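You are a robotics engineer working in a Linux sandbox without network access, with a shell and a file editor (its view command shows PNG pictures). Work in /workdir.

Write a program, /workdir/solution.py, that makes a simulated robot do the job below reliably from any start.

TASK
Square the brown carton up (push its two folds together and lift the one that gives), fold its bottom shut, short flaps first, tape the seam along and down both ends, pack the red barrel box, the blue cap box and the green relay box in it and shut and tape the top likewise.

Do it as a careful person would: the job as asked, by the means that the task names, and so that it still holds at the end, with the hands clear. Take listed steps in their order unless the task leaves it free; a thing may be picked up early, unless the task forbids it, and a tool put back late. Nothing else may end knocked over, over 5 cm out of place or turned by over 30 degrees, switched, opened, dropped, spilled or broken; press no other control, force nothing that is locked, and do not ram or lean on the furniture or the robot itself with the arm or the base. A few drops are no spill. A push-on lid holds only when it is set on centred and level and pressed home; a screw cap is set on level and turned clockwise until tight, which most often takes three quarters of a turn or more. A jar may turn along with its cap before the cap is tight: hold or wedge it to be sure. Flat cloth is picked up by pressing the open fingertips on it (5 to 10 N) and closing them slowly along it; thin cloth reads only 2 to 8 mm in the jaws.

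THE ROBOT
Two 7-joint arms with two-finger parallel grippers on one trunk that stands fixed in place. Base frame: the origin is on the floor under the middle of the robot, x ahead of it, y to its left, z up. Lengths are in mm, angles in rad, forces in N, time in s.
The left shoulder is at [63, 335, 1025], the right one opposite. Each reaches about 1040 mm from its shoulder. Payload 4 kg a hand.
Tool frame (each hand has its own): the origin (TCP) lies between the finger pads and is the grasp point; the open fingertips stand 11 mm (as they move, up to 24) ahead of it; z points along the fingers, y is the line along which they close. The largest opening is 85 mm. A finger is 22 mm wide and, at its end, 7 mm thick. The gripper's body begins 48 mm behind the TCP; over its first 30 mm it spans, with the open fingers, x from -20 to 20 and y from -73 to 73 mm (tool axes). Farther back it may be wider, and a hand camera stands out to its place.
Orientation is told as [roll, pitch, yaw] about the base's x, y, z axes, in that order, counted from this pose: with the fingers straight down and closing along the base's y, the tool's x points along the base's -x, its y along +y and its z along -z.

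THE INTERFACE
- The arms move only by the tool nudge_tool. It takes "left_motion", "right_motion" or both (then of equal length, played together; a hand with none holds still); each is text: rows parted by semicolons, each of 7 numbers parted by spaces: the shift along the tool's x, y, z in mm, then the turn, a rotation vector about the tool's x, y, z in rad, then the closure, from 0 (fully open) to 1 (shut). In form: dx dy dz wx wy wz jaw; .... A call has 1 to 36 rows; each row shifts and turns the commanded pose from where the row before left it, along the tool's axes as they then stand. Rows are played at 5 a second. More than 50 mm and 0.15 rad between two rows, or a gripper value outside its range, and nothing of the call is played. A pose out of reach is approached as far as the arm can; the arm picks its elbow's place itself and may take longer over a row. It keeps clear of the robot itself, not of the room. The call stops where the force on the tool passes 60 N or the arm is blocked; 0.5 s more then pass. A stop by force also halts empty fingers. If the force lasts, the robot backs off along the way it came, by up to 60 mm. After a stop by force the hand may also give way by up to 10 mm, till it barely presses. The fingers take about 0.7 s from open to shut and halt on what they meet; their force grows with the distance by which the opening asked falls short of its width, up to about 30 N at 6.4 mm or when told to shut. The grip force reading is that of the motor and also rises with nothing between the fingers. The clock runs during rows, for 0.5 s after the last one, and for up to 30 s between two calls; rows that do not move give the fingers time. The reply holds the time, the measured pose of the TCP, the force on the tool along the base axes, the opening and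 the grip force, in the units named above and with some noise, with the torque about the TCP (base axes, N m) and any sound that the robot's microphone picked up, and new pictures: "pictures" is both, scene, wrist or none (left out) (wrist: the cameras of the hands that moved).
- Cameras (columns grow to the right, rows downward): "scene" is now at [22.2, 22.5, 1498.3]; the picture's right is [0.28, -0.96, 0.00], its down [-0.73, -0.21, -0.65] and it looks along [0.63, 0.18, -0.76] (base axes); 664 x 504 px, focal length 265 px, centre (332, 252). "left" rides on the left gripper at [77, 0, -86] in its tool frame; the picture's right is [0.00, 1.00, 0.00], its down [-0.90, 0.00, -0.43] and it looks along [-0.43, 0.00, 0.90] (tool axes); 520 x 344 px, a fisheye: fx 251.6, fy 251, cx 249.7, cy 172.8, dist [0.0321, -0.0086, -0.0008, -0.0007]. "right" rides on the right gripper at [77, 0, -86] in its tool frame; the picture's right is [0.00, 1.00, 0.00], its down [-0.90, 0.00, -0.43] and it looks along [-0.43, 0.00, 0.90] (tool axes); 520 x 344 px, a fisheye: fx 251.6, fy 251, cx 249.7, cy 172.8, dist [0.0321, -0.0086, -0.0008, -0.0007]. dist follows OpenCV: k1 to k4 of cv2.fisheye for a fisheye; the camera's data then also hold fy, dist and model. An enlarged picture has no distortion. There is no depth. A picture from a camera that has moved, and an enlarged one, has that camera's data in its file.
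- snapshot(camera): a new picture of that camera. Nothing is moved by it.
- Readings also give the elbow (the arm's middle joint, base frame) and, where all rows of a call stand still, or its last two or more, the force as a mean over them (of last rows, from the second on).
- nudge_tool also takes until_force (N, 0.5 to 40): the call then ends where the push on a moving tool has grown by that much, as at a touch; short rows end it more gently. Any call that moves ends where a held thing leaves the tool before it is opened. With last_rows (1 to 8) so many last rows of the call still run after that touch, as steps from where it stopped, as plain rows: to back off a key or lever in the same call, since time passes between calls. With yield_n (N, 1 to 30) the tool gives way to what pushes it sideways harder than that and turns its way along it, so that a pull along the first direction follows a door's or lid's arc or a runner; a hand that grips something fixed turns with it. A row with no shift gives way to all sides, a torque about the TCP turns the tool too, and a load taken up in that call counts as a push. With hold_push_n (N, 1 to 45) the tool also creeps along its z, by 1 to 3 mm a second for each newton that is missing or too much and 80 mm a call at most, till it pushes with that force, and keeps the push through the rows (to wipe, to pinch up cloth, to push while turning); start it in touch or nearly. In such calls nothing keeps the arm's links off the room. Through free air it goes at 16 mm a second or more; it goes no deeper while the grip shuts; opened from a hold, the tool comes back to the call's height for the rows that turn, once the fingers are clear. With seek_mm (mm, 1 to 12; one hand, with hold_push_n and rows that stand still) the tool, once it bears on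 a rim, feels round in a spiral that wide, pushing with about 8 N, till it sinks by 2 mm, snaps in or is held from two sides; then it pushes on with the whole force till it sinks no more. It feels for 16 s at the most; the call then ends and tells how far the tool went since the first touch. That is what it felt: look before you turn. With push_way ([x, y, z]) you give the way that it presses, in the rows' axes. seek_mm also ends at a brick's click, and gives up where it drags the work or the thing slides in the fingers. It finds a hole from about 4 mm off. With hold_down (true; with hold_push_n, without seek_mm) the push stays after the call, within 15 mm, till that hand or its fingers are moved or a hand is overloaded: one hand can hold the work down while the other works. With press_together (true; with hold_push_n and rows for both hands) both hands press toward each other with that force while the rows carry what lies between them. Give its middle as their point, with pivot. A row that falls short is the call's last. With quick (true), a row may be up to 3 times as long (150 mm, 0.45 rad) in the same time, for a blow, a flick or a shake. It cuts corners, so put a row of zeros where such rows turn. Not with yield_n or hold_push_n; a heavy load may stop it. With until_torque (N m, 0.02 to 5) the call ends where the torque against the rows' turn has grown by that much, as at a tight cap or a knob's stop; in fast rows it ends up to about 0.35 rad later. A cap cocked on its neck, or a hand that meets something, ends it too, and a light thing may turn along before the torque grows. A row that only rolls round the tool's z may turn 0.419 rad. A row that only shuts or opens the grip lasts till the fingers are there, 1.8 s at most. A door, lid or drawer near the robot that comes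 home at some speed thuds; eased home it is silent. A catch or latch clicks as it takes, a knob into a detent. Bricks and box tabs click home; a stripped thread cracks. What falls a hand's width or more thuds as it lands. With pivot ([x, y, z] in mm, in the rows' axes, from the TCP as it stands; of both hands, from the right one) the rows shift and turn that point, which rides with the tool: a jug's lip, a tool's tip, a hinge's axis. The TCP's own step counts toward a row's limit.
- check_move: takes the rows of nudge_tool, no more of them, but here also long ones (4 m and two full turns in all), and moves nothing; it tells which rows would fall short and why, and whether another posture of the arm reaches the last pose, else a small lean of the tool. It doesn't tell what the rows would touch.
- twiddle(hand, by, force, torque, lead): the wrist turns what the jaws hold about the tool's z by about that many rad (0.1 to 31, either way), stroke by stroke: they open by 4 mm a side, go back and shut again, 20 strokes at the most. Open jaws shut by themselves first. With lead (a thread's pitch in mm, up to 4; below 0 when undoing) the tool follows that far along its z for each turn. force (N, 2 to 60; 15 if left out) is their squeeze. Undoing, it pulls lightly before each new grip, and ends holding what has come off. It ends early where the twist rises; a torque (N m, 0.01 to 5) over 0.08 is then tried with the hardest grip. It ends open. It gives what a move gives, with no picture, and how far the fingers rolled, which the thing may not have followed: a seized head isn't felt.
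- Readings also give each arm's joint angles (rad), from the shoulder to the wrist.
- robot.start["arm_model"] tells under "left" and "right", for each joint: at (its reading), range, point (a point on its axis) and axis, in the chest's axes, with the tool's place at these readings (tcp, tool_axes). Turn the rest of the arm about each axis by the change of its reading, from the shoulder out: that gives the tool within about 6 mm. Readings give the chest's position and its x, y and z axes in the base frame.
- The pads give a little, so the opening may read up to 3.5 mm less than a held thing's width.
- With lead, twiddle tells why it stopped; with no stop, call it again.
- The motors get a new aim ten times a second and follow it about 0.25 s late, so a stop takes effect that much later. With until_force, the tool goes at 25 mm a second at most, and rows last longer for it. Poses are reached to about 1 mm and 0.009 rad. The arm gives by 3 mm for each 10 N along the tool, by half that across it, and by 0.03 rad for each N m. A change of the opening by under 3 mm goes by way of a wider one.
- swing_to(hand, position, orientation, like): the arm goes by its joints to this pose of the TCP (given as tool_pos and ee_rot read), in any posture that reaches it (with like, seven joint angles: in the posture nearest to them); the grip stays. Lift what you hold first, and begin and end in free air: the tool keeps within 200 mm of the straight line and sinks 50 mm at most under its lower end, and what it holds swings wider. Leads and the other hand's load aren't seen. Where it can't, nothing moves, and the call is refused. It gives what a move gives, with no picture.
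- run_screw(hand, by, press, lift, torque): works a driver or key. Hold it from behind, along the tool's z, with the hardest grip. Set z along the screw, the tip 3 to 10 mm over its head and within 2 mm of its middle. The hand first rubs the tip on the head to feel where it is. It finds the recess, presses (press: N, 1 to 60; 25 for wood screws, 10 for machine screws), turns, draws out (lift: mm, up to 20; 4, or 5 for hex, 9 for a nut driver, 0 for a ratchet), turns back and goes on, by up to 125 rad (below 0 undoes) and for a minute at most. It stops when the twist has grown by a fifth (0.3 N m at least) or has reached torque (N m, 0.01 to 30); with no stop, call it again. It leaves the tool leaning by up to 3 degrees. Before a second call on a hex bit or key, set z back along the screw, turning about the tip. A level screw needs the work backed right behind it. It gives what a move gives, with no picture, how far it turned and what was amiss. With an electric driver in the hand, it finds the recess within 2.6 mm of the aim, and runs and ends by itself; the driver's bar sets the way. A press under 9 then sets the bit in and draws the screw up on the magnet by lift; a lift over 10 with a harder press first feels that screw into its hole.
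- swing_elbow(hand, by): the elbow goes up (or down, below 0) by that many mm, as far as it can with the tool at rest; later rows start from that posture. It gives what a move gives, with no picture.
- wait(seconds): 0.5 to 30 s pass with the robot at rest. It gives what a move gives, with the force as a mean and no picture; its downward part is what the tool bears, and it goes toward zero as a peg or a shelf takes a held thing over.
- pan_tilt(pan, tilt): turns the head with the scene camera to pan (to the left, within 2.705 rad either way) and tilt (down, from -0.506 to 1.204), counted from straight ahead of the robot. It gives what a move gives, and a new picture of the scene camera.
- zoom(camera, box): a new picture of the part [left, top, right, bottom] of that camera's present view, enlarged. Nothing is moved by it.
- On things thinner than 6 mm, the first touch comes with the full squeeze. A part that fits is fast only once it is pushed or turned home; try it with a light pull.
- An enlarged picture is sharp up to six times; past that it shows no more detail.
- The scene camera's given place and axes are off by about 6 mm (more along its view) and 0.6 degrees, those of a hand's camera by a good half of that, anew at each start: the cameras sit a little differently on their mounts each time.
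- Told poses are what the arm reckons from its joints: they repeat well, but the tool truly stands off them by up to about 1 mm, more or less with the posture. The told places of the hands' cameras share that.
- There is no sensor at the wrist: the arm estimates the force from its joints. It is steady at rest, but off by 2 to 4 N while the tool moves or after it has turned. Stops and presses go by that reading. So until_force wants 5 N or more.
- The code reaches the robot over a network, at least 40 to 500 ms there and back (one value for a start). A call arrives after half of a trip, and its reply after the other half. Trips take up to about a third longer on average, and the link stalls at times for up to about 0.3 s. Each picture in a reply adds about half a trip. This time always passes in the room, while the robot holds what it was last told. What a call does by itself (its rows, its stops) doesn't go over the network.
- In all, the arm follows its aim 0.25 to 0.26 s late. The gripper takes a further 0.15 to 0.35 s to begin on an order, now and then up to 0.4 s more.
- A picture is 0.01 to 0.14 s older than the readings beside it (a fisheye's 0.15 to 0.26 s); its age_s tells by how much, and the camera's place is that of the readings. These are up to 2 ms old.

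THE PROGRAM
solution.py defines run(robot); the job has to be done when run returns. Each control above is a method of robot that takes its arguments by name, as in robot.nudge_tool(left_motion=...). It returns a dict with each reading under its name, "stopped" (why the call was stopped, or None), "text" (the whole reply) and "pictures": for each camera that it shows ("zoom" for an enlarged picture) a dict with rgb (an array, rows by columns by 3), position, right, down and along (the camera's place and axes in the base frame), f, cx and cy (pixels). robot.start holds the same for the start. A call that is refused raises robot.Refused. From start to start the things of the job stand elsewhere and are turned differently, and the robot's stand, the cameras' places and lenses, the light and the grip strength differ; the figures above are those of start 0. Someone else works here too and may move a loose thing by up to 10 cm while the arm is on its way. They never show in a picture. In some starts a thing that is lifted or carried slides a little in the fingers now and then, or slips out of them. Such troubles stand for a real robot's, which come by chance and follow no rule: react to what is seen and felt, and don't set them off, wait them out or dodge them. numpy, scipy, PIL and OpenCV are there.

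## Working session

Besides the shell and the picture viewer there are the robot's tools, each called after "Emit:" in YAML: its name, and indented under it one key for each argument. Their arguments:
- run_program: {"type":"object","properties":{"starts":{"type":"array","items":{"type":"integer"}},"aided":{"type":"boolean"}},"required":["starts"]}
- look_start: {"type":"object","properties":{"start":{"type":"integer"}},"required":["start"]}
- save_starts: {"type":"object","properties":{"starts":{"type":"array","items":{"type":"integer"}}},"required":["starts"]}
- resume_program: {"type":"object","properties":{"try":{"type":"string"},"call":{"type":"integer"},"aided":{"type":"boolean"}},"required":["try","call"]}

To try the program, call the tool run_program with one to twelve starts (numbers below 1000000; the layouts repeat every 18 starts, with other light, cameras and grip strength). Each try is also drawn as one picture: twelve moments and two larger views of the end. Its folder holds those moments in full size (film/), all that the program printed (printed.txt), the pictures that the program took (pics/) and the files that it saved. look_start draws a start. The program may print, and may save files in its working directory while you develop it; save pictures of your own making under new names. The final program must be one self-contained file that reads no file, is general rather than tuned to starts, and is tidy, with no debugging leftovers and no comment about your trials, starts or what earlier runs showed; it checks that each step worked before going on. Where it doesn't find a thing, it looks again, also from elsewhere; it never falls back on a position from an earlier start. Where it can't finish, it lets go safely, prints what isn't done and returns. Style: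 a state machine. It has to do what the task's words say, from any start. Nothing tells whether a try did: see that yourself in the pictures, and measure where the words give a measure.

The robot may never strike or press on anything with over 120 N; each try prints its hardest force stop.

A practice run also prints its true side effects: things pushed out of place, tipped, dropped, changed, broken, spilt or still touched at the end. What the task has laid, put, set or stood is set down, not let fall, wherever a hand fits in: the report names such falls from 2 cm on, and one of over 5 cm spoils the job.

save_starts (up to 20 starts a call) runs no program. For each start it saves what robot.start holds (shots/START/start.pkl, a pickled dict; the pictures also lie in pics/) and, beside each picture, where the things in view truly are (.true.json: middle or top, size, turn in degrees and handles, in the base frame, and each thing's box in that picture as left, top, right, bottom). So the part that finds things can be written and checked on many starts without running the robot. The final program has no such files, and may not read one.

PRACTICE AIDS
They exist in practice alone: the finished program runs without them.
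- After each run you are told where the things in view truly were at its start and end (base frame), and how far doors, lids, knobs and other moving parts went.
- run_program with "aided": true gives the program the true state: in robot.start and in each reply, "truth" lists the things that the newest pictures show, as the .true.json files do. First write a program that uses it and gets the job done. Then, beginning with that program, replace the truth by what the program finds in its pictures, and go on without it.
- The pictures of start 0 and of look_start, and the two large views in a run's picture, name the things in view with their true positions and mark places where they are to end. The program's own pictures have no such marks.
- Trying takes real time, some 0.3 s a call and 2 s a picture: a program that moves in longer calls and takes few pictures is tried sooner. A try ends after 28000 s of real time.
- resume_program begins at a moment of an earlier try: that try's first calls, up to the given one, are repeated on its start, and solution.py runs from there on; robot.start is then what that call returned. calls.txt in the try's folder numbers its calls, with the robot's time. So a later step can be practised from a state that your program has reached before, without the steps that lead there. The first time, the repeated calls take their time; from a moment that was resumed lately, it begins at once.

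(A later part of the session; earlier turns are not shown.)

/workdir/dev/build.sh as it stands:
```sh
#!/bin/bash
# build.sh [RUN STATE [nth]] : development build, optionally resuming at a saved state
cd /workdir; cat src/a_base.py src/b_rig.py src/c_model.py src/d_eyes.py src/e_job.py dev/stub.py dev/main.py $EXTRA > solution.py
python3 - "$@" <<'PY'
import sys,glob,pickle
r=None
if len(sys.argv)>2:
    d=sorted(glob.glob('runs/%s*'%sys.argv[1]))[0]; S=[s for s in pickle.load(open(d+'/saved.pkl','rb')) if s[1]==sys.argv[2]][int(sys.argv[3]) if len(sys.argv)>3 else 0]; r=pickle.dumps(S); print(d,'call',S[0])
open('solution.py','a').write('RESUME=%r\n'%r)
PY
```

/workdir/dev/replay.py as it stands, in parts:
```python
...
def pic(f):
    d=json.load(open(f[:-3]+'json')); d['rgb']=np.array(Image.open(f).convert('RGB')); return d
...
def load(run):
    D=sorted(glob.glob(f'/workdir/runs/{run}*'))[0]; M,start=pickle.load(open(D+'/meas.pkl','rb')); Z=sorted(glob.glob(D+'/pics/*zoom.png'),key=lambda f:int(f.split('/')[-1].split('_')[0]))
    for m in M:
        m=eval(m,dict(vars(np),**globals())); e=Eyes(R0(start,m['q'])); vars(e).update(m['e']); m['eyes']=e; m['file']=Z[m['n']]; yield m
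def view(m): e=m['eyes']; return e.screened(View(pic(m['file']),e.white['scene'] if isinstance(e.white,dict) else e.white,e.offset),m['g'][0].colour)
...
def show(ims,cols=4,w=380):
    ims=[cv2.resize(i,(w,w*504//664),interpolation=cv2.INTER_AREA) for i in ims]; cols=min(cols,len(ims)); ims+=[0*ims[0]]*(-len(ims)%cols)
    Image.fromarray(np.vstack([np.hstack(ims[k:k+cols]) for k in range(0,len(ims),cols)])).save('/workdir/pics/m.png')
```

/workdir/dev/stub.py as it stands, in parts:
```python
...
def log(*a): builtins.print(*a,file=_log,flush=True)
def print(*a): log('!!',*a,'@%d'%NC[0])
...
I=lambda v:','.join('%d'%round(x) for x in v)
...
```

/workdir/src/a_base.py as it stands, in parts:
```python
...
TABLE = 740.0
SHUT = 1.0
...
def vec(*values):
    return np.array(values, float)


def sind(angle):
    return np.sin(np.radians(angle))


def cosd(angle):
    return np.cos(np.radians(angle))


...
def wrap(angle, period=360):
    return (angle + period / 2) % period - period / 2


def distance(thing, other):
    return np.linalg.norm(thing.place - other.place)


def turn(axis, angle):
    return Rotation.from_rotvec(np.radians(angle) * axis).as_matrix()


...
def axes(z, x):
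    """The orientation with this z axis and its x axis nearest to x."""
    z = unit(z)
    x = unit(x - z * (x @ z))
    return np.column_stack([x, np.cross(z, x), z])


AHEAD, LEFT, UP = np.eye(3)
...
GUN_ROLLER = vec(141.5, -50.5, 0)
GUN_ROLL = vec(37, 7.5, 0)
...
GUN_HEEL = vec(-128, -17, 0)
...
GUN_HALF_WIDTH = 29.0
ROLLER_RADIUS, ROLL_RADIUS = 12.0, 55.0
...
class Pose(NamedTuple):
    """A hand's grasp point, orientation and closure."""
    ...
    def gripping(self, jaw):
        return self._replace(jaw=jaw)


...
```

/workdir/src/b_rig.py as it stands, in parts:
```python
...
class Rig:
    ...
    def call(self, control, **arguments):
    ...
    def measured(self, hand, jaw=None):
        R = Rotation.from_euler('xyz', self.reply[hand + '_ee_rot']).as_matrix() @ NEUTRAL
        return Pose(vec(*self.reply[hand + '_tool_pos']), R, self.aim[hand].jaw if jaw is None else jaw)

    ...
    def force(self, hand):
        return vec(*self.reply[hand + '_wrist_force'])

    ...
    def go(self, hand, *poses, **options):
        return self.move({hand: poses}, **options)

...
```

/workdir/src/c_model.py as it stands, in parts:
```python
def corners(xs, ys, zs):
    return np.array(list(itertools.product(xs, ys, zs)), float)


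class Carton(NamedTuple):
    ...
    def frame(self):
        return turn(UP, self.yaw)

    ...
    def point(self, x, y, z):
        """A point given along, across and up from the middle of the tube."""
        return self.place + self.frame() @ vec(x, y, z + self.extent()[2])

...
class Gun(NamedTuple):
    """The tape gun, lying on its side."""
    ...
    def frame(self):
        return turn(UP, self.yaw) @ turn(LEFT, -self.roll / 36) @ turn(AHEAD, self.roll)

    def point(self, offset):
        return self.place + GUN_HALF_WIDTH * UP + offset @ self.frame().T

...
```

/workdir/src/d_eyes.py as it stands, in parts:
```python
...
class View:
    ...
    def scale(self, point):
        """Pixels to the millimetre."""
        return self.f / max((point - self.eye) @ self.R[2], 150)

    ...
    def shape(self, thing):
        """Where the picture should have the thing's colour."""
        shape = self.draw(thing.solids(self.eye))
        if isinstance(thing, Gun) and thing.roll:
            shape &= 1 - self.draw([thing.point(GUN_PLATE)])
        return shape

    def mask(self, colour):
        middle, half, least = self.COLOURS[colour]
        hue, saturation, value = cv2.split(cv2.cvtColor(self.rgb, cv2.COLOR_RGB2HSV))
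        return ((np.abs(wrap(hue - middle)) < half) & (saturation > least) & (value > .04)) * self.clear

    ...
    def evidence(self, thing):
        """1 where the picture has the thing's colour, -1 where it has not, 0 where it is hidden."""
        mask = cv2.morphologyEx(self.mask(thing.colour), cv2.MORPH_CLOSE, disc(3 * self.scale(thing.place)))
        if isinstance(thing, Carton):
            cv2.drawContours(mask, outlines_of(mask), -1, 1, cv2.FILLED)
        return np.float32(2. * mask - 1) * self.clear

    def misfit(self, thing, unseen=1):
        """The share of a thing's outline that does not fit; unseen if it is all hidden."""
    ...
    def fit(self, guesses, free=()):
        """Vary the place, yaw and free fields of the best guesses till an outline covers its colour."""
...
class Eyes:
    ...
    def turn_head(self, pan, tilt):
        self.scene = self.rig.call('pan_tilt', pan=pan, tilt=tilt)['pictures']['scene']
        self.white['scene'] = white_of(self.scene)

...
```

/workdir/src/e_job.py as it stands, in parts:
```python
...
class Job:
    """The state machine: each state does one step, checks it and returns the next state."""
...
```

View /workdir/runs/053_start0/film.png

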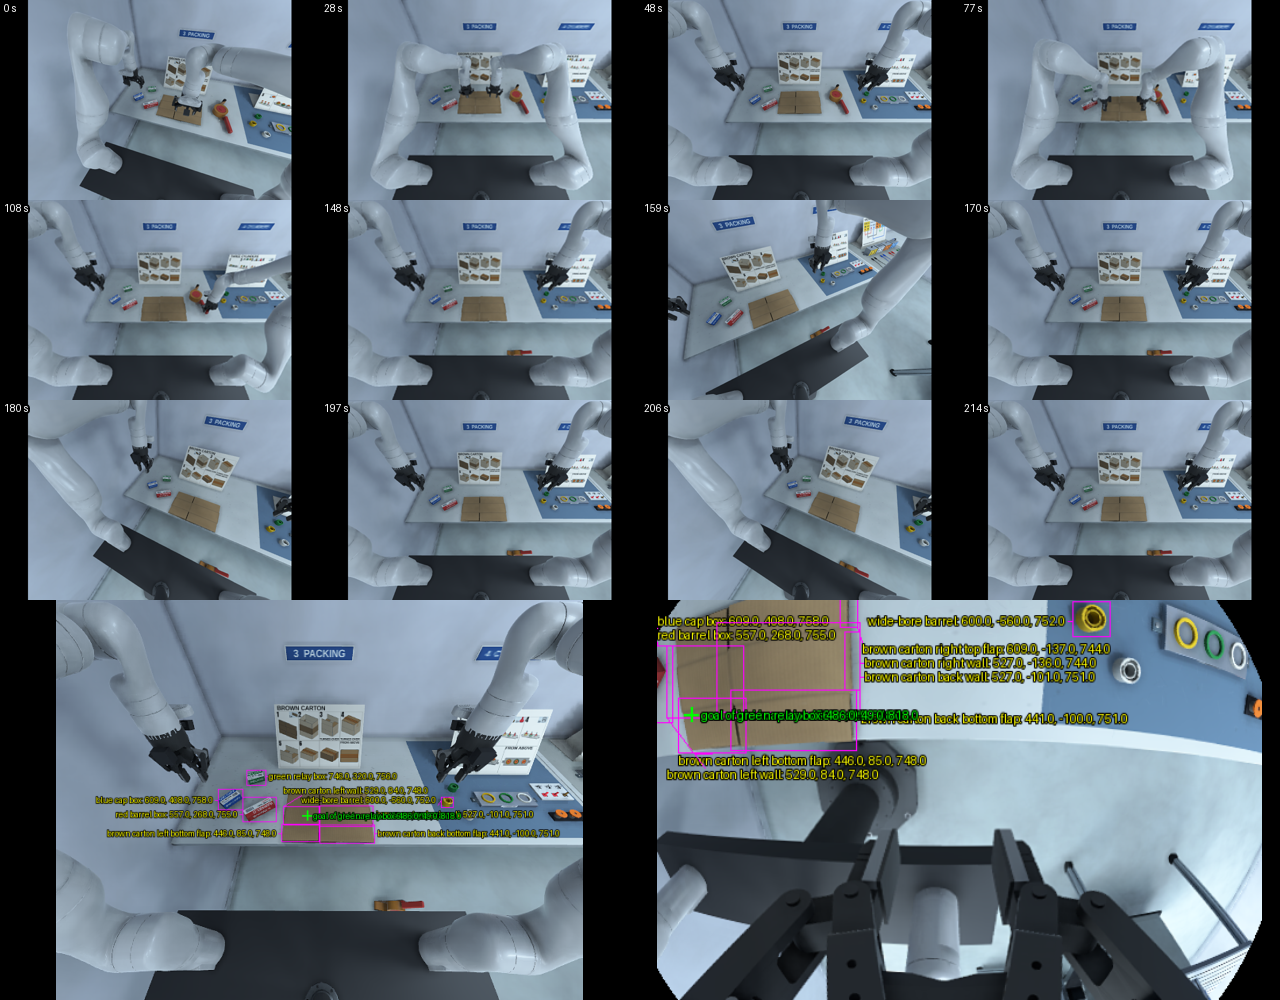

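```bash
cd /workdir && cat dev/tr.sh; for s in 0 7 10; do echo == $s; grep -E "flip_gun" runs/053_start$s/trace.txt | sed 's/l p[^|]*|//' | cut -c1-170 | head -24; done; grep -n "" runs/053_start0/calls.txt | sed -n 60,70p | cut -c1-200
```

```text
#!/bin/bash
# tr.sh RUN regex [from to]
grep -E "$2" /workdir/runs/$1/trace.txt | awk -v a=${3:-0} -v b=${4:-99999} '$1>=a&&$1<=b' | sed -E 's/ q[-0-9,]+//g; s/ (nudge_t|swing_t) / /; s/ r p43[01],-35[01],1090 F[-0-9,]+ w4[23]\|//; s/ l p43[01],3[45][019],1090 F[-0-9,]+ w4[23]\|//' | cut -c1-200
== 0
57 swing_t lay_out:4/flip_gun:15/pick:3 t101  r p484,-369,978 q-75,54,-101,164,48,123,-19 F4,1,2 w42| C528,49,742 y-91 t0  
58 nudge_t lay_out:4/flip_gun:15/pick:3 t102  r p484,-369,978 q-75,54,-101,164,48,123,-19 F4,1,1 w51| C528,49,742 y-91 t0  
59 nudge_t lay_out:4/flip_gun:15/pick:4 t104  r p484,-369,832 q-62,73,-82,186,69,87,-36 F4,0,2 w51| C528,49,742 y-91 t0  
61 nudge_t lay_out:4/flip_gun:15/pick:6 t107  r p485,-369,778 q-57,82,-73,190,80,75,-46 F-1,0,1 w51| C528,49,742 y-91 t0  
62 nudge_t lay_out:4/flip_gun:15/pick:7 t108  r p485,-369,778 q-57,82,-73,190,80,74,-46 F-1,1,1 w22| C528,49,742 y-91 t0  
63 nudge_t lay_out:4/flip_gun:16/put:2 t116  r p522,-329,1006 q-113,34,-130,202,56,53,-30 F-1,0,-2 w22| C528,49,742 y-91 t0  
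64 swing_e lay_out:4/flip_gun:16/put:2 t118  r p522,-329,1006 q-108,29,-121,202,44,50,-19 F0,-1,0 w22| C528,49,742 y-91 t0  
65 nudge_t lay_out:4/flip_gun:16/put:2 t126  r p659,-304,1046 q-3,76,-19,75,13,164,-241 F-2,0,-4 w22| C528,49,742 y-91 t0  
66 nudge_t lay_out:4/flip_gun:16/put:2 t134  r p423,-415,849 q-45,38,-12,219,-25,43,-214 F-4,0,-6 w22| C528,49,742 y-91 t0  
67 nudge_t lay_out:4/flip_gun:16/put:2 t136  r p406,-418,788 q-15,57,11,211,-9,49,-238 F-22,2,24 w22| C528,49,742 y-91 t0  
68 nudge_t lay_out:4/flip_gun:16/put:4 t138  r p406,-418,789 q-15,56,12,212,-9,49,-238 F-4,0,-3 w52| C528,49,742 y-91 t0 thud, thud 
== 7
57 swing_t lay_out:4/flip_gun:15/pick:3 t106  r p338,-469,977 q144,-41,158,203,45,114,12 F0,-1,1 w42| C508,-53,742 y-91 t0  
58 nudge_t lay_out:4/flip_gun:15/pick:3 t107  r p338,-469,978 q144,-41,158,203,45,115,13 F0,-1,0 w51| C508,-53,742 y-91 t0  
59 nudge_t lay_out:4/flip_gun:15/pick:4 t108  r p338,-469,833 q185,-62,208,227,85,74,-21 F1,0,-1 w51| C508,-53,742 y-91 t0  
61 nudge_t lay_out:4/flip_gun:15/pick:6 t112  r p338,-469,778 q201,-71,230,232,108,59,-39 F0,-1,2 w51| C508,-53,742 y-91 t0  
62 nudge_t lay_out:4/flip_gun:15/pick:7 t114  r p338,-469,778 q201,-71,230,232,108,59,-39 F-1,0,1 w22| C508,-53,742 y-91 t0  
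63 nudge_t lay_out:4/flip_gun:16/put:2 t118  r p413,-450,882 q168,-55,189,228,82,52,-18 F0,-1,1 w0| C508,-53,742 y-91 t0  stopped in row 18 (right hand): the held
68 swing_t lay_out:4/flip_gun:15/pick:3 t131  r p338,-469,989 q141,-39,154,201,43,118,14 F-1,-1,1 w43| C508,-53,742 y-91 t0  
69 nudge_t lay_out:4/flip_gun:15/pick:3 t132  r p338,-469,989 q141,-39,154,201,43,118,14 F0,-1,1 w51| C508,-53,742 y-91 t0  
70 nudge_t lay_out:4/flip_gun:15/pick:4 t134  r p339,-469,844 q183,-59,204,226,80,77,-17 F0,-1,1 w51| C508,-53,742 y-91 t0  
77 swing_t lay_out:4/flip_gun:15/pick:3 t148  r p338,-469,999 q138,-39,151,198,41,121,16 F0,0,2 w43| C508,-53,742 y-91 t0  
78 nudge_t lay_out:4/flip_gun:15/pick:3 t150  r p338,-469,1000 q139,-39,152,198,42,121,16 F-1,0,2 w51| C508,-53,742 y-91 t0  
79 nudge_t lay_out:4/flip_gun:15/pick:4 t151  r p338,-469,854 q180,-58,200,224,76,80,-13 F-1,0,1 w51| C508,-53,742 y-91 t0  
86 swing_t lay_out:4/flip_gun:15/pick:3 t166  r p339,-469,1011 q137,-38,150,195,40,125,17 F0,0,1 w43| C508,-53,742 y-91 t0  
87 nudge_t lay_out:4/flip_gun:15/pick:3 t167  r p339,-470,1011 q137,-38,150,195,40,125,17 F0,0,1 w51| C508,-53,742 y-91 t0  
88 nudge_t lay_out:4/flip_gun:15/pick:4 t169  r p338,-469,866 q177,-55,196,223,72,83,-10 F-1,0,2 w51| C508,-53,742 y-91 t0  
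95 swing_t lay_out:4/flip_gun:15/pick:3 t183  r p338,-469,1021 q133,-37,145,193,39,128,18 F0,-1,2 w43| C508,-53,742 y-91 t0  
96 nudge_t lay_out:4/flip_gun:15/pick:3 t184  r p338,-469,1021 q133,-37,145,193,39,128,18 F0,0,2 w51| C508,-53,742 y-91 t0  
97 nudge_t lay_out:4/flip_gun:15/pick:4 t186  r p338,-468,877 q174,-53,193,222,69,85,-7 F0,0,2 w51| C508,-53,742 y-91 t0  
104 swing_t lay_out:4/flip_gun:15/pick:3 t200  r p339,-469,1032 q132,-37,144,190,38,131,19 F1,0,2 w43| C508,-53,742 y-91 t0  
105 nudge_t lay_out:4/flip_gun:15/pick:3 t201  r p339,-469,1032 q132,-37,143,190,38,131,19 F1,0,2 w51| C508,-53,742 y-91 t0  
106 nudge_t lay_out:4/flip_gun:15/pick:4 t203  r p338,-469,887 q171,-52,189,220,65,88,-4 F1,-1,3 w51| C508,-53,742 y-91 t0  
113 swing_t lay_out:4/flip_gun:15/pick:3 t217  r p339,-469,1044 q129,-36,141,187,36,134,20 F1,-1,2 w43| C508,-53,742 y-91 t0  
114 nudge_t lay_out:4/flip_gun:15/pick:3 t218  r p339,-469,1044 q129,-36,141,187,36,134,20 F1,-1,2 w51| C508,-53,742 y-91 t0  
115 nudge_t lay_out:4/flip_gun:15/pick:4 t220  r p339,-468,898 q168,-49,186,218,61,91,0 F0,-1,2 w51| C508,-53,742 y-91 t0  
== 10
57 swing_t lay_out:4/flip_gun:15/pick:3 t101  r p536,-420,978 q-68,61,-83,144,46,129,-1 F3,0,-4 w42| C582,-4,742 y-90 t0  
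58 nudge_t lay_out:4/flip_gun:15/pick:3 t102  r p536,-420,978 q-68,61,-83,144,46,129,-1 F3,-1,-4 w51| C582,-4,742 y-90 t0  
59 nudge_t lay_out:4/flip_gun:15/pick:4 t104  r p536,-419,833 q-62,79,-71,165,61,94,-14 F4,-1,-3 w51| C582,-4,742 y-90 t0  
61 nudge_t lay_out:4/flip_gun:15/pick:6 t107  r p536,-420,778 q-58,87,-64,169,67,82,-19 F-1,0,0 w51| C582,-4,742 y-90 t0  
62 nudge_t lay_out:4/flip_gun:15/pick:7 t108  r p536,-420,778 q-58,87,-64,169,67,82,-19 F0,0,-2 w22| C582,-4,742 y-90 t0  
63 nudge_t lay_out:4/flip_gun:16/put:2 t116  r p491,-386,987 q-150,34,-138,222,36,24,9 F-3,0,-5 w22| C582,-4,742 y-90 t0  
64 swing_e lay_out:4/flip_gun:16/put:2 t119  r p491,-386,987 q-136,20,-113,222,-43,25,86 F-3,1,-3 w22| C582,-4,742 y-90 t0  
65 nudge_t lay_out:4/flip_gun:16/put:2 t127  r p660,-356,1046 q-8,75,-10,74,6,164,-178 F-2,-1,-4 w22| C582,-4,742 y-90 t0  
66 nudge_t lay_out:4/flip_gun:16/put:2 t135  r p437,-460,893 q-56,31,0,214,-56,57,-169 F-3,-1,2 w22| C582,-4,742 y-90 t0  
67 nudge_t lay_out:4/flip_gun:16/put:2 t138  r p415,-470,784 q-22,60,22,208,-26,48,-206 F-6,0,17 w22| C582,-4,742 y-90 t0  
68 nudge_t lay_out:4/flip_gun:16/put:4 t141  r p416,-470,784 q-21,60,22,207,-26,49,-208 F-1,-1,4 w52| C582,-4,742 y-90 t0  
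86 swing_t flip_gun:15/pick:3 t178  r p529,-383,966 q-63,60,-86,151,47,124,-10 F-1,2,1 w42| C582,-4,742 y-90 t0  
87 nudge_t flip_gun:15/pick:3 t179  r p529,-383,966 q-63,60,-85,151,47,124,-10 F-1,1,1 w52| C582,-4,742 y-90 t0  
88 nudge_t flip_gun:15/pick:4 t181  r p529,-383,821 q-55,78,-71,171,63,89,-23 F0,0,0 w52| C582,-4,742 y-90 t0  
90 nudge_t flip_gun:15/pick:6 t184  r p529,-383,767 q-50,87,-63,175,70,77,-29 F0,1,0 w52| C582,-4,742 y-90 t0  
91 nudge_t flip_gun:15/pick:7 t186  r p529,-383,767 q-50,87,-62,174,70,77,-29 F0,0,0 w22| C582,-4,742 y-90 t0  
92 nudge_t flip_gun:16/put:2 t193  r p484,-384,982 q-154,36,-142,227,44,19,4 F-2,2,-3 w22| C582,-4,742 y-90 t0  
93 swing_e flip_gun:16/put:2 t196  r p484,-384,981 q-146,24,-122,228,-58,18,106 F-1,2,-2 w22| C582,-4,742 y-90 t0  
94 nudge_t flip_gun:16/put:2 t204  r p660,-349,1046 q-5,75,-5,74,4,165,-163 F-2,1,-2 w22| C582,-4,742 y-90 t0  
95 nudge_t flip_gun:16/put:2 t212  r p441,-452,905 q-56,28,0,215,-63,57,-162 F-2,0,5 w22| C582,-4,742 y-90 t0  
96 nudge_t flip_gun:16/put:2 t215  r p416,-464,783 q-18,61,26,208,-32,49,-203 F-4,0,11 w22| C582,-4,742 y-90 t0  
97 nudge_t flip_gun:16/put:4 t218  r p416,-464,785 q-14,61,29,207,-30,51,-206 F-2,1,3 w52| C582,-4,742 y-90 t0  
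60:60 104.0 s zoom
61:61 107.0 s nudge_tool
62:62 108.4 s nudge_tool
63:63 116.2 s nudge_tool
64:64 118.0 s swing_elbow
65:65 125.9 s nudge_tool
66:66 133.7 s nudge_tool
67:67 135.7 s nudge_tool
68:68 138.0 s nudge_tool
69:69 140.0 s nudge_tool
70:70 147.9 s swing_to
```

```bash
cd /workdir && ls runs/053_start10/film runs/053_start10/pics | head -60; cat dev/mont.py dev/replay.py
```

```text
runs/053_start10/film:
00_0s.png
01_20s.png
02_38s.png
03_51s.png
04_63s.png
05_87s.png
06_102s.png
07_127s.png
08_151s.png
09_181s.png
10_215s.png
11_252s.png

runs/053_start10/pics:
000_left.json
000_left.png
000_right.json
000_right.png
000_scene.json
000_scene.png
007_scene.json
007_scene.png
008_zoom.json
008_zoom.png
009_zoom.json
009_zoom.png
015_zoom.json
015_zoom.png
016_zoom.json
016_zoom.png
020_zoom.json
020_zoom.png
021_zoom.json
021_zoom.png
025_zoom.json
025_zoom.png
026_zoom.json
026_zoom.png
032_zoom.json
032_zoom.png
033_scene.json
033_scene.png
034_zoom.json
034_zoom.png
035_zoom.json
035_zoom.png
036_zoom.json
036_zoom.png
037_scene.json
037_scene.png
038_zoom.json
038_zoom.png
039_zoom.json
039_zoom.png
040_scene.json
040_scene.png
041_zoom.json
041_zoom.png
042_zoom.json
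import sys,glob
from PIL import Image, ImageDraw
def mont(files,out,cols=3,w=None):
    ims=[Image.open(f).convert('RGB') for f in files]
    if w: ims=[i.resize((w,int(i.height*w/i.width)),Image.LANCZOS) for i in ims]
    W=max(i.width for i in ims); rows=[ims[k:k+cols] for k in range(0,len(ims),cols)]
    Hs=[max(i.height for i in r) for r in rows]
    M=Image.new('RGB',(W*min(cols,len(ims)),sum(Hs))); d=ImageDraw.Draw(M)
    for k,(i,f) in enumerate(zip(ims,files)):
        x,y=(k%cols)*W,sum(Hs[:k//cols]); M.paste(i,(x,y)); d.rectangle([x,y,x+95,y+12],fill='black'); d.text((x+2,y),f.split('/')[-1][:-4],fill='yellow')
    M.save(out)
if __name__=='__main__':
    cols=int(sys.argv[1]); w=int(sys.argv[2]); mont(sys.argv[3:],'/workdir/pics/m.png',cols,w or None)
import sys,json,glob,pickle,numpy as np
from PIL import Image
for f in ('a_base','b_rig','c_model','d_eyes'): exec(open(f'/workdir/src/{f}.py').read())
I=lambda v:','.join('%d'%round(x) for x in v)
def pic(f):
    d=json.load(open(f[:-3]+'json')); d['rgb']=np.array(Image.open(f).convert('RGB')); return d
class R0:
    def __init__(s,start,q): s.arms={h:Arm(h,start) for h in HANDS}; s.joints=q.get; s.reply={'pictures':{}}
def load(run):
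    D=sorted(glob.glob(f'/workdir/runs/{run}*'))[0]; M,start=pickle.load(open(D+'/meas.pkl','rb')); Z=sorted(glob.glob(D+'/pics/*zoom.png'),key=lambda f:int(f.split('/')[-1].split('_')[0]))
    for m in M:
        m=eval(m,dict(vars(np),**globals())); e=Eyes(R0(start,m['q'])); vars(e).update(m['e']); m['eyes']=e; m['file']=Z[m['n']]; yield m
def view(m): e=m['eyes']; return e.screened(View(pic(m['file']),e.white['scene'] if isinstance(e.white,dict) else e.white,e.offset),m['g'][0].colour)
def overlay(m,v,thing):
    im=pic(m['file'])['rgb']; k=v.mask(thing.colour)>0; im[k]=im[k]*.7+(0,70,0); im[v.clear==0]=im[v.clear==0]*.6+(0,0,90)
    cv2.drawContours(im,cv2.findContours(v.draw(thing.solids(v.eye)),cv2.RETR_LIST,cv2.CHAIN_APPROX_NONE)[0],-1,(255,0,255),2); return im
def show(ims,cols=4,w=380):
    ims=[cv2.resize(i,(w,w*504//664),interpolation=cv2.INTER_AREA) for i in ims]; cols=min(cols,len(ims)); ims+=[0*ims[0]]*(-len(ims)%cols)
    Image.fromarray(np.vstack([np.hstack(ims[k:k+cols]) for k in range(0,len(ims),cols)])).save('/workdir/pics/m.png')
```

```bash
cd /workdir && cat > dev/x_h.py <<'EOF'


def run(robot):
    robot.start.setdefault('pictures',{}); job=Job(robot); rig=job.rig; job.eyes.turn_head(-.45,.95)
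    rig.aim['right']=rig.aim['right'].gripping(SHUT); rig.held['right']=22
    gun=Gun(vec(607,-330,740),10); length=(GUN_ROLLER - GUN_HEEL)[0]
    def pose(foot, yaw, pitch):
        lean = np.interp(pitch, (0, 50, 130, 180), (0, -40, 40, 0))
        R = turn(UP, yaw) @ turn(LEFT, lean) @ axes(-UP, AHEAD)
        height = GUN_HALF_WIDTH * abs(cosd(pitch)) + (length + ROLLER_RADIUS) * sind(pitch)
        return Pose(foot + turn(UP, yaw) @ vec(-length * cosd(pitch), 0, height) - 9 * R[:, 2], R, SHUT)
    first, yaw = vec(*gun.point(GUN_HEEL + length * AHEAD)[:2], TABLE), wrap(gun.yaw)
    foot = vec(660, gun.place[1] + 25, TABLE)
    P=[pose(first, yaw, 2), *(pose(foot, yaw, a) for a in np.linspace(2, 90, 12)),
                 *(pose(foot + 15 * UP, a, 90) for a in np.linspace(yaw, -155, 3)),
                 *(pose(foot, -155, a) for a in np.linspace(90, 150, 7))]
    for k in range(0,len(P),2):
        rig.go('right',*P[k:k+2],step=12); rig.call('snapshot',camera='right'); t=TRUTH.get('red tape gun'); m=rig.measured('right')
        log(k,I(m.p),I(rig.force('right')),rig.reply['right_finger_force'],t and (I(t['centre']),t['yaw'],t.get('tilt'),'inhand',I(m.R.T@(t['centre']-m.p))))
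EOF
EXTRA=dev/x_h.py dev/build.sh
```

```text
(no output)
```

Emit:
resume_program:
  try: "053_start0"
  call: 62
  aided: true

```text
start 0: the program ran to its end; ended at 142 s after 25 calls; force stops 0; side effects: w gun is still touched; picture: runs/054_start0/film.png
truly, at the start (base frame, mm): brown carton middle [595.0, 85.0, 742.0], turned -90.0 degrees; red barrel box middle [557.0, 268.0, 755.0], turned 126.0 degrees; brown carton inside top [553.0, 85.0, 818.0], turned -90.0 degrees; blue cap box middle [609.0, 408.0, 758.0], turned -42.0 degrees; green relay box middle [746.0, 320.0, 756.0], turned -67.0 degrees; brown carton back bottom flap middle [509.0, -65.0, 751.0], turned to 0.0 degrees (shut 90.0, open 0.0); brown carton front bottom flap middle [509.0, 85.0, 742.0], turned to 0.0 degrees (shut 90.0, open 0.0); brown carton left bottom flap middle [513.0, 120.0, 748.0], turned to 0.0 degrees (shut 90.0, open 0.0); brown carton left wall middle [595.0, 120.0, 748.0], turned to 2.0 degrees (shut 90.0, open 0.0); brown carton back wall middle [595.0, -65.0, 751.0], turned to 178.0 degrees (shut 90.0, open 0.0); brown carton left top flap middle [677.0, 120.0, 748.0], turned to 0.0 degrees (shut 90.0, open 0.0); brown carton front top flap middle [681.0, 85.0, 742.0], turned to 0.0 degrees (shut 90.0, open 0.0); brown carton back top flap middle [681.0, -65.0, 751.0], turned to 0.0 degrees (shut 90.0, open 0.0)
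truly, at the end (base frame, mm): brown carton middle [528.0, 49.0, 742.0], turned -91.0 degrees; red barrel box middle [557.0, 268.0, 755.0], turned 126.0 degrees; brown carton inside top [486.0, 49.0, 818.0], turned -91.0 degrees; blue cap box middle [609.0, 408.0, 758.0], turned -42.0 degrees; green relay box middle [746.0, 320.0, 756.0], turned -67.0 degrees; red tape gun middle [376.0, -457.0, 788.0], turned -155.0 degrees; wide-bore barrel middle [600.0, -560.0, 752.0], turned -90.0 degrees; wide-bore barrel middle [530.0, -630.0, 752.0], turned -10.0 degrees; brown carton right bottom flap middle [444.0, -135.0, 744.0], turned to 0.0 degrees (shut 90.0, open 0.0); brown carton right wall middle [527.0, -136.0, 744.0], turned to 2.0 degrees (shut 90.0, open 0.0); brown carton back bottom flap middle [441.0, -100.0, 751.0], turned to 0.0 degrees (shut 90.0, open 0.0); brown carton back wall middle [527.0, -101.0, 751.0], turned to 178.0 degrees (shut 90.0, open 0.0); brown carton right top flap middle [609.0, -137.0, 744.0], turned to 0.0 degrees (shut 90.0, open 0.0); narrow-bore barrel middle [685.0, -620.0, 752.0], turned -50.0 degrees; brown carton back top flap middle [613.0, -102.0, 751.0], turned to 0.0 degrees (shut 90.0, open 0.0); brown carton left bottom flap middle [446.0, 85.0, 748.0], turned to 0.0 degrees (shut 90.0, open 0.0)
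truly, parts that move: brown carton back bottom flap turns from 90 (shut) to 0 (open) degrees: 0 at the start, 0 to 0 on the way, 0 at the end; brown carton front bottom flap turns from 90 (shut) to 0 (open) degrees: 0 at the start, 0 to 0.1 on the way, 0.1 at the end; brown carton left bottom flap turns from 90 (shut) to 0 (open) degrees: 0 at the start, 0 to 0 on the way, 0 at the end; brown carton left wall turns from 90 (shut) to 0 (open) degrees: 2 at the start, 2 to 2 on the way, 2 at the end; brown carton back wall turns from 90 (shut) to 0 (open) degrees: 178 at the start, 178 to 178 on the way, 178 at the end; brown carton left top flap turns from 90 (shut) to 0 (open) degrees: 0 at the start, 0 to 0 on the way, 0 at the end; brown carton front top flap turns from 90 (shut) to 0 (open) degrees: 0 at the start, 0 to 0.1 on the way, 0.1 at the end; brown carton back top flap turns from 90 (shut) to 0 (open) degrees: 0 at the start, 0 to 0 on the way, 0 at the end
```

```bash
cd /workdir && d=$(ls -d runs/054*); cat $d/log.txt; python3 dev/mont.py 4 330 $(ls $d/pics/*right.png | tail -12)
```

```text
0 394,-352,788 1,1,2 29.5 ('531,-311,769', 10.0, 0, 'inhand', '141,-16,24')
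2 404,-350,864 -3,2,-4 29.7 ('541,-309,807', 10.0, 16, 'inhand', '124,-16,89')
4 435,-344,930 -1,0,-4 29.7 ('562,-305,840', 10.0, 31, 'inhand', '75,-16,140')
6 483,-336,982 0,0,-4 29.8 ('591,-299,865', 10.0, 46, 'inhand', '11,-17,162')
8 547,-324,1020 -4,1,3 30.0 ('625,-294,880', 10.0, 59, 'inhand', '16,-17,161')
10 622,-311,1038 0,0,6 30.3 ('676,-291,886', 3.0, 68, 'inhand', '30,-12,159')
12 660,-304,1047 2,0,-5 29.7 ('707,-282,893', 6.0, 70, 'inhand', '51,-13,154')
14 659,-304,1047 -4,1,-7 30.1 ('622,-339,893', -157.0, 70, 'inhand', '49,-16,154')
16 615,-324,1036 -2,1,1 30.0 ('571,-362,886', -157.0, 66, 'inhand', '78,-16,140')
18 533,-363,1011 0,1,3 30.0 ('475,-408,877', -156.0, 56, 'inhand', '129,-17,81')
20 468,-394,952 -3,1,-8 29.7 ('403,-443,825', -155.0, 51, 'inhand', '135,-17,65')
22 444,-405,914 -1,0,-8 29.8 ('375,-457,788', -155.0, 50, 'inhand', '129,-17,81')
```

View /workdir/pics/m.png

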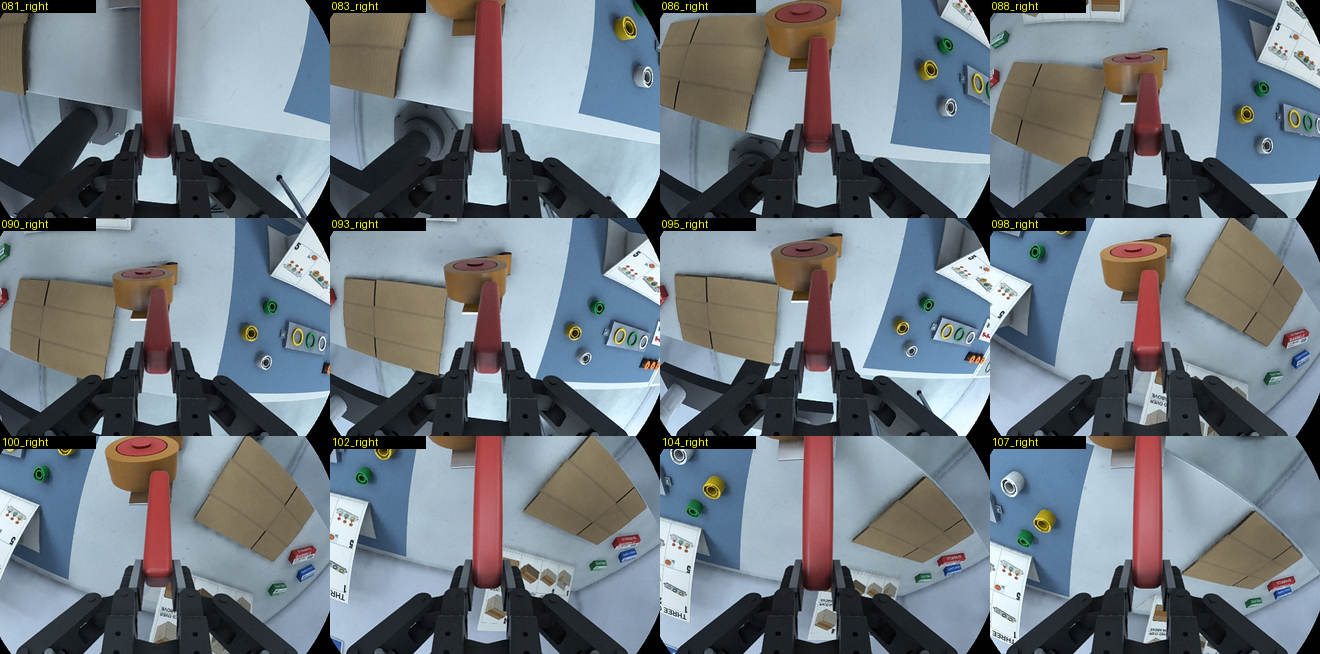

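```bash
cd /workdir && cat > /tmp/t1.py <<'EOF'
exec(open('/workdir/dev/replay.py').read())
ims=[]
for run in ('053_start10','051_start15'):
    k=0
    for m in load(run):
        if isinstance(m['r'],Gun) and m['t'] is not None and (m['r'].roll or run[2]=='1' and m['m']>.24):
            k+=1
            if run[2]=='3' and k in(1,3) or run[2]=='1' and k!=2: continue
            v=view(m); t=m['t']._replace(roll=180); im=pic(m['file'])['rgb']; ims.append(im.copy())
            o=pic(m['file'])['rgb']; kk=v.mask(t.colour)>0; o[kk]=o[kk]*.7+(0,70,0); o[v.clear==0]=o[v.clear==0]*.6+(0,0,90)
            cv2.drawContours(o,cv2.findContours(v.shape(t),cv2.RETR_LIST,cv2.CHAIN_APPROX_NONE)[0],-1,(255,0,255),2); ims.append(o); print(run,m['file'][-12:],t,m['r'])
show(ims,4,400)
EOF
python3 /tmp/t1.py
```

```text
053_start10 091_zoom.png Gun(place=array([ 542., -430.,  740.]), yaw=np.float64(24.99999999999999), roll=180) Gun(place=array([ 536.374 , -425.2512,  740.    ]), yaw=np.float64(25.214447105276907), roll=180)
053_start10 105_zoom.png Gun(place=array([ 664., -379.,  740.]), yaw=np.float64(9.99999999999999), roll=180) Gun(place=array([ 658.2355, -374.9312,  740.    ]), yaw=np.float64(11.089673652868829), roll=180)
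053_start10 110_zoom.png Gun(place=array([ 664., -379.,  740.]), yaw=np.float64(9.999999999999998), roll=180) Gun(place=array([ 659.2585, -374.2328,  740.    ]), yaw=np.float64(10.938208028103672), roll=180)
051_start15 485_zoom.png Gun(place=array([ 660., -230.,  740.]), yaw=np.float64(236.0), roll=180) Gun(place=array([ 600.7331, -237.1038,  740.    ]), yaw=np.float64(88.09646007201435), roll=0)
```

View /workdir/pics/m.png

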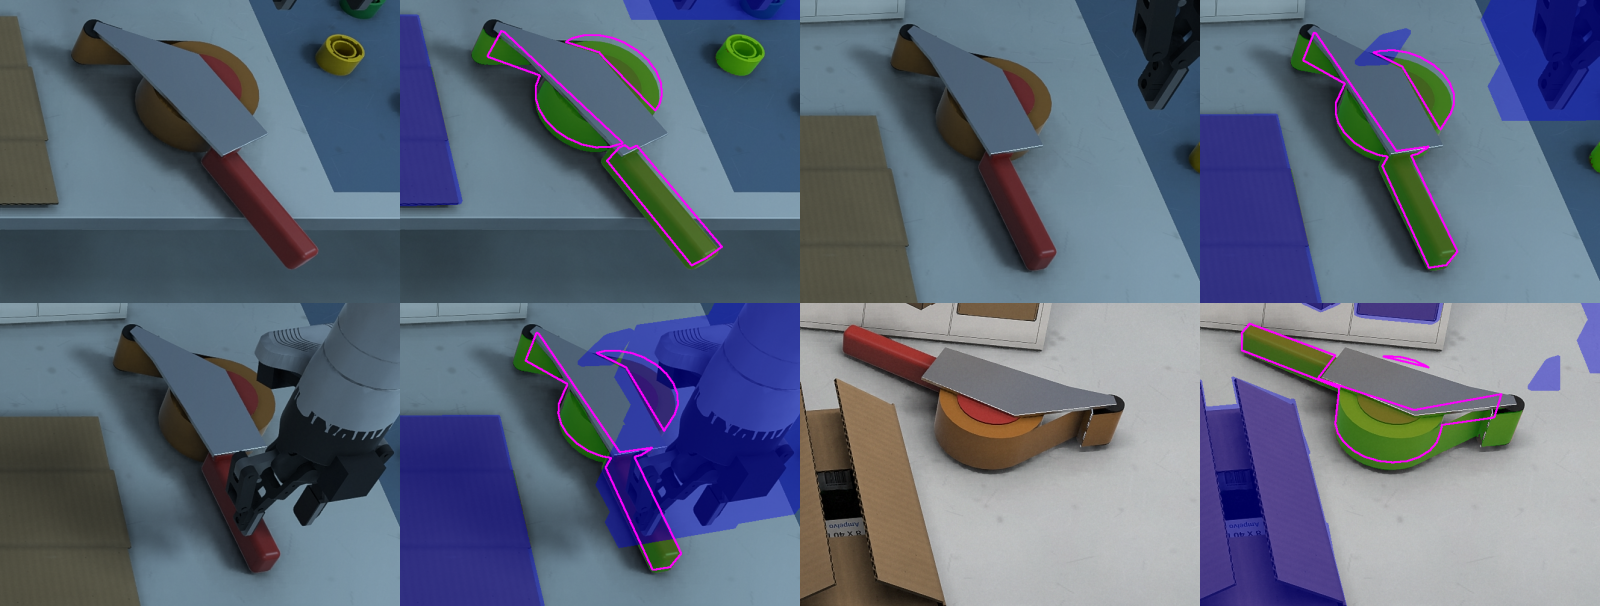

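```bash
cd /workdir && cat > /tmp/t2.py <<'EOF'
exec(open('/workdir/dev/replay.py').read())
D=[]
for run in ('053_start10','051_start15','053_start0','053_start7','051_start14','051_start5','051_start9'):
    seen=set()
    for m in load(run):
        if isinstance(m['r'],Gun) and m['t'] is not None and m['who']=='measure':
            t=m['t']
            if run=='051_start15' and t.place[1]>-300: t=t._replace(roll=180)
            key=(*np.round(t.place[:2]/30),t.roll)
            if run=='051_start15' and t.roll and not m['file'].endswith('485_zoom.png'): continue
            if key in seen or distance(t,m['g'][0])>70: continue
            seen.add(key); v=view(m); D.append((run,m,v,t,cv2.GaussianBlur(v.evidence(t),(0,0),2)))
print([(d[0],I([*d[3].place[:2],d[3].yaw,d[3].roll])) for d in D])
P=None
def setp(p):
    global P,GUN_PLATE; P=p
    GUN_PLATE=vec((p[12],27,-28),(p[13],p[14],-28),(p[15],p[16],-28),(p[12],p[17],-28))
Gun.frame=lambda s: turn(UP,s.yaw)@turn(LEFT,-s.roll/180*P[0])@turn(AHEAD,s.roll)
def solids(s,eye):
    p=P
    roll=[(55*cosd(a),55*sind(a),z) for a in range(0,360,15) for z in p[1:3]]
    strip=np.array([(x,y,z) for x,y in p[3:9].reshape(3,2) for z in p[1:3]])
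    return [s.point(q) for q in (GUN_ROLL+roll,strip,corners((p[9],-30),(-26,-8),p[10:12]))]
Gun.solids=solids
def loss(p):
    setp(p); return sum(-np.vdot(e,np.float32(v.shape(t)))/v.scale(t.place)**2*(2 if t.roll else 1) for _,m,v,t,e in D)
p0=vec(3,-24,22,75,30,150,-48,135,-58,-152,-15,12,-38,65,20,146,-58,-28)
r=minimize(loss,p0,method='Nelder-Mead',options=dict(initial_simplex=p0+4*np.eye(19)[:,1:],maxfev=2500)); print(np.round(r.x,1),r.fun,loss(p0))
setp(r.x)
for run,m,v,t,e in D:
    f=v.fit([t]); print(run,t.roll,I([*(f.place-t.place)[:2],f.yaw-t.yaw]),'%.2f'%v.misfit(f))
EOF
python3 /tmp/t2.py
```

```text
[('053_start10', '659,-381,10,0'), ('053_start10', '542,-430,25,180'), ('053_start10', '664,-379,10,180'), ('053_start10', '527,-394,25,0'), ('051_start15', '559,-431,10,0'), ('053_start0', '609,-331,10,0'), ('053_start7', '459,-431,10,0'), ('051_start14', '459,-431,10,0'), ('051_start14', '453,-265,-20,0'), ('051_start5', '509,-431,10,0'), ('051_start9', '559,-431,10,0')]
[   6.2  -26.1   20.3   61.9   32.2  127.   -38.7  134.7  -60.3 -152.4
  -17.3   13.8  -40.8   77.4   12.3  159.9  -68.   -38.9] -169543.9748288654 -159159.1805328685
053_start10 0 -1,1,0 0.12
053_start10 180 -5,3,0 0.22
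053_start10 180 -2,2,0 0.27
053_start10 0 -1,2,1 0.11
051_start15 0 0,0,0 0.11
053_start0 0 -2,1,0 0.12
053_start7 0 2,2,1 0.12
051_start14 0 0,2,1 0.11
051_start14 0 0,0,1 0.11
051_start5 0 0,2,1 0.11
051_start9 0 1,3,0 0.11
```

```bash
cd /workdir && python3 - <<'EOF'
s=open('/tmp/t2.py').read()
s=s.replace("Gun.solids=solids","Gun.solids=solids\nGun.point=lambda s,o: s.place+(29+P[18]*s.roll/180)*UP+o@s.frame().T")
s=s.replace("or distance(t,m['g'][0])>70: continue","or distance(t,m['g'][0])>70 and not m['file'].endswith('485_zoom.png'): continue").replace("if run=='051_start15' and t.roll and not m['file'].endswith('485_zoom.png'): continue","if run=='051_start15' and t.roll and not m['file'].endswith('485_zoom.png'): continue").replace("and m['who']=='measure'","and m['who']!='confirm'")
s=s.replace("p0=vec(3,-24,22,75,30,150,-48,135,-58,-152,-15,12,-38,65,20,146,-58,-28)","p0=vec(1,-26,21,62,32,135,-35,140,-60,-152,-17,14,-38,65,20,146,-58,-28,-5)").replace("np.eye(19)","np.eye(20)")
s+='''
ims=[]
for run,m,v,t,e in D[:6]:
    o=pic(m['file'])['rgb']; o[v.clear==0]=o[v.clear==0]*.6+(0,0,90); cv2.drawContours(o,cv2.findContours(v.shape(t),cv2.RETR_LIST,cv2.CHAIN_APPROX_NONE)[0],-1,(255,0,255),2); ims.append(o)
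show(ims,3,400)
'''
open('/tmp/t2.py','w').write(s)
EOF
python3 /tmp/t2.py
```

```text
[('053_start10', '659,-381,10,0'), ('053_start10', '542,-430,25,180'), ('053_start10', '664,-379,10,180'), ('053_start10', '527,-394,25,0'), ('051_start15', '559,-431,10,0'), ('051_start15', '660,-230,236,180'), ('053_start0', '609,-331,10,0'), ('053_start7', '459,-431,10,0'), ('051_start14', '459,-431,10,0'), ('051_start14', '453,-265,-20,0'), ('051_start5', '509,-431,10,0'), ('051_start9', '559,-431,10,0')]
[   3.3  -27.3   19.4   64.9   29.2  133.7  -36.7  142.5  -64.3 -152.
  -17.8   12.7  -37.6   69.6   23.9  153.2  -54.8  -34.3   -8.3] -198385.34643334584 -189208.8870203234
053_start10 0 0,0,0 0.12
053_start10 180 -2,-1,-1 0.12
053_start10 180 -1,0,0 0.09
053_start10 0 -1,0,0 0.09
051_start15 0 0,-1,0 0.11
051_start15 180 -1,-3,0 0.22
053_start0 0 -2,0,0 0.13
053_start7 0 2,1,1 0.11
051_start14 0 0,1,0 0.10
051_start14 0 0,0,1 0.12
051_start5 0 1,1,1 0.11
051_start9 0 2,2,0 0.11
```

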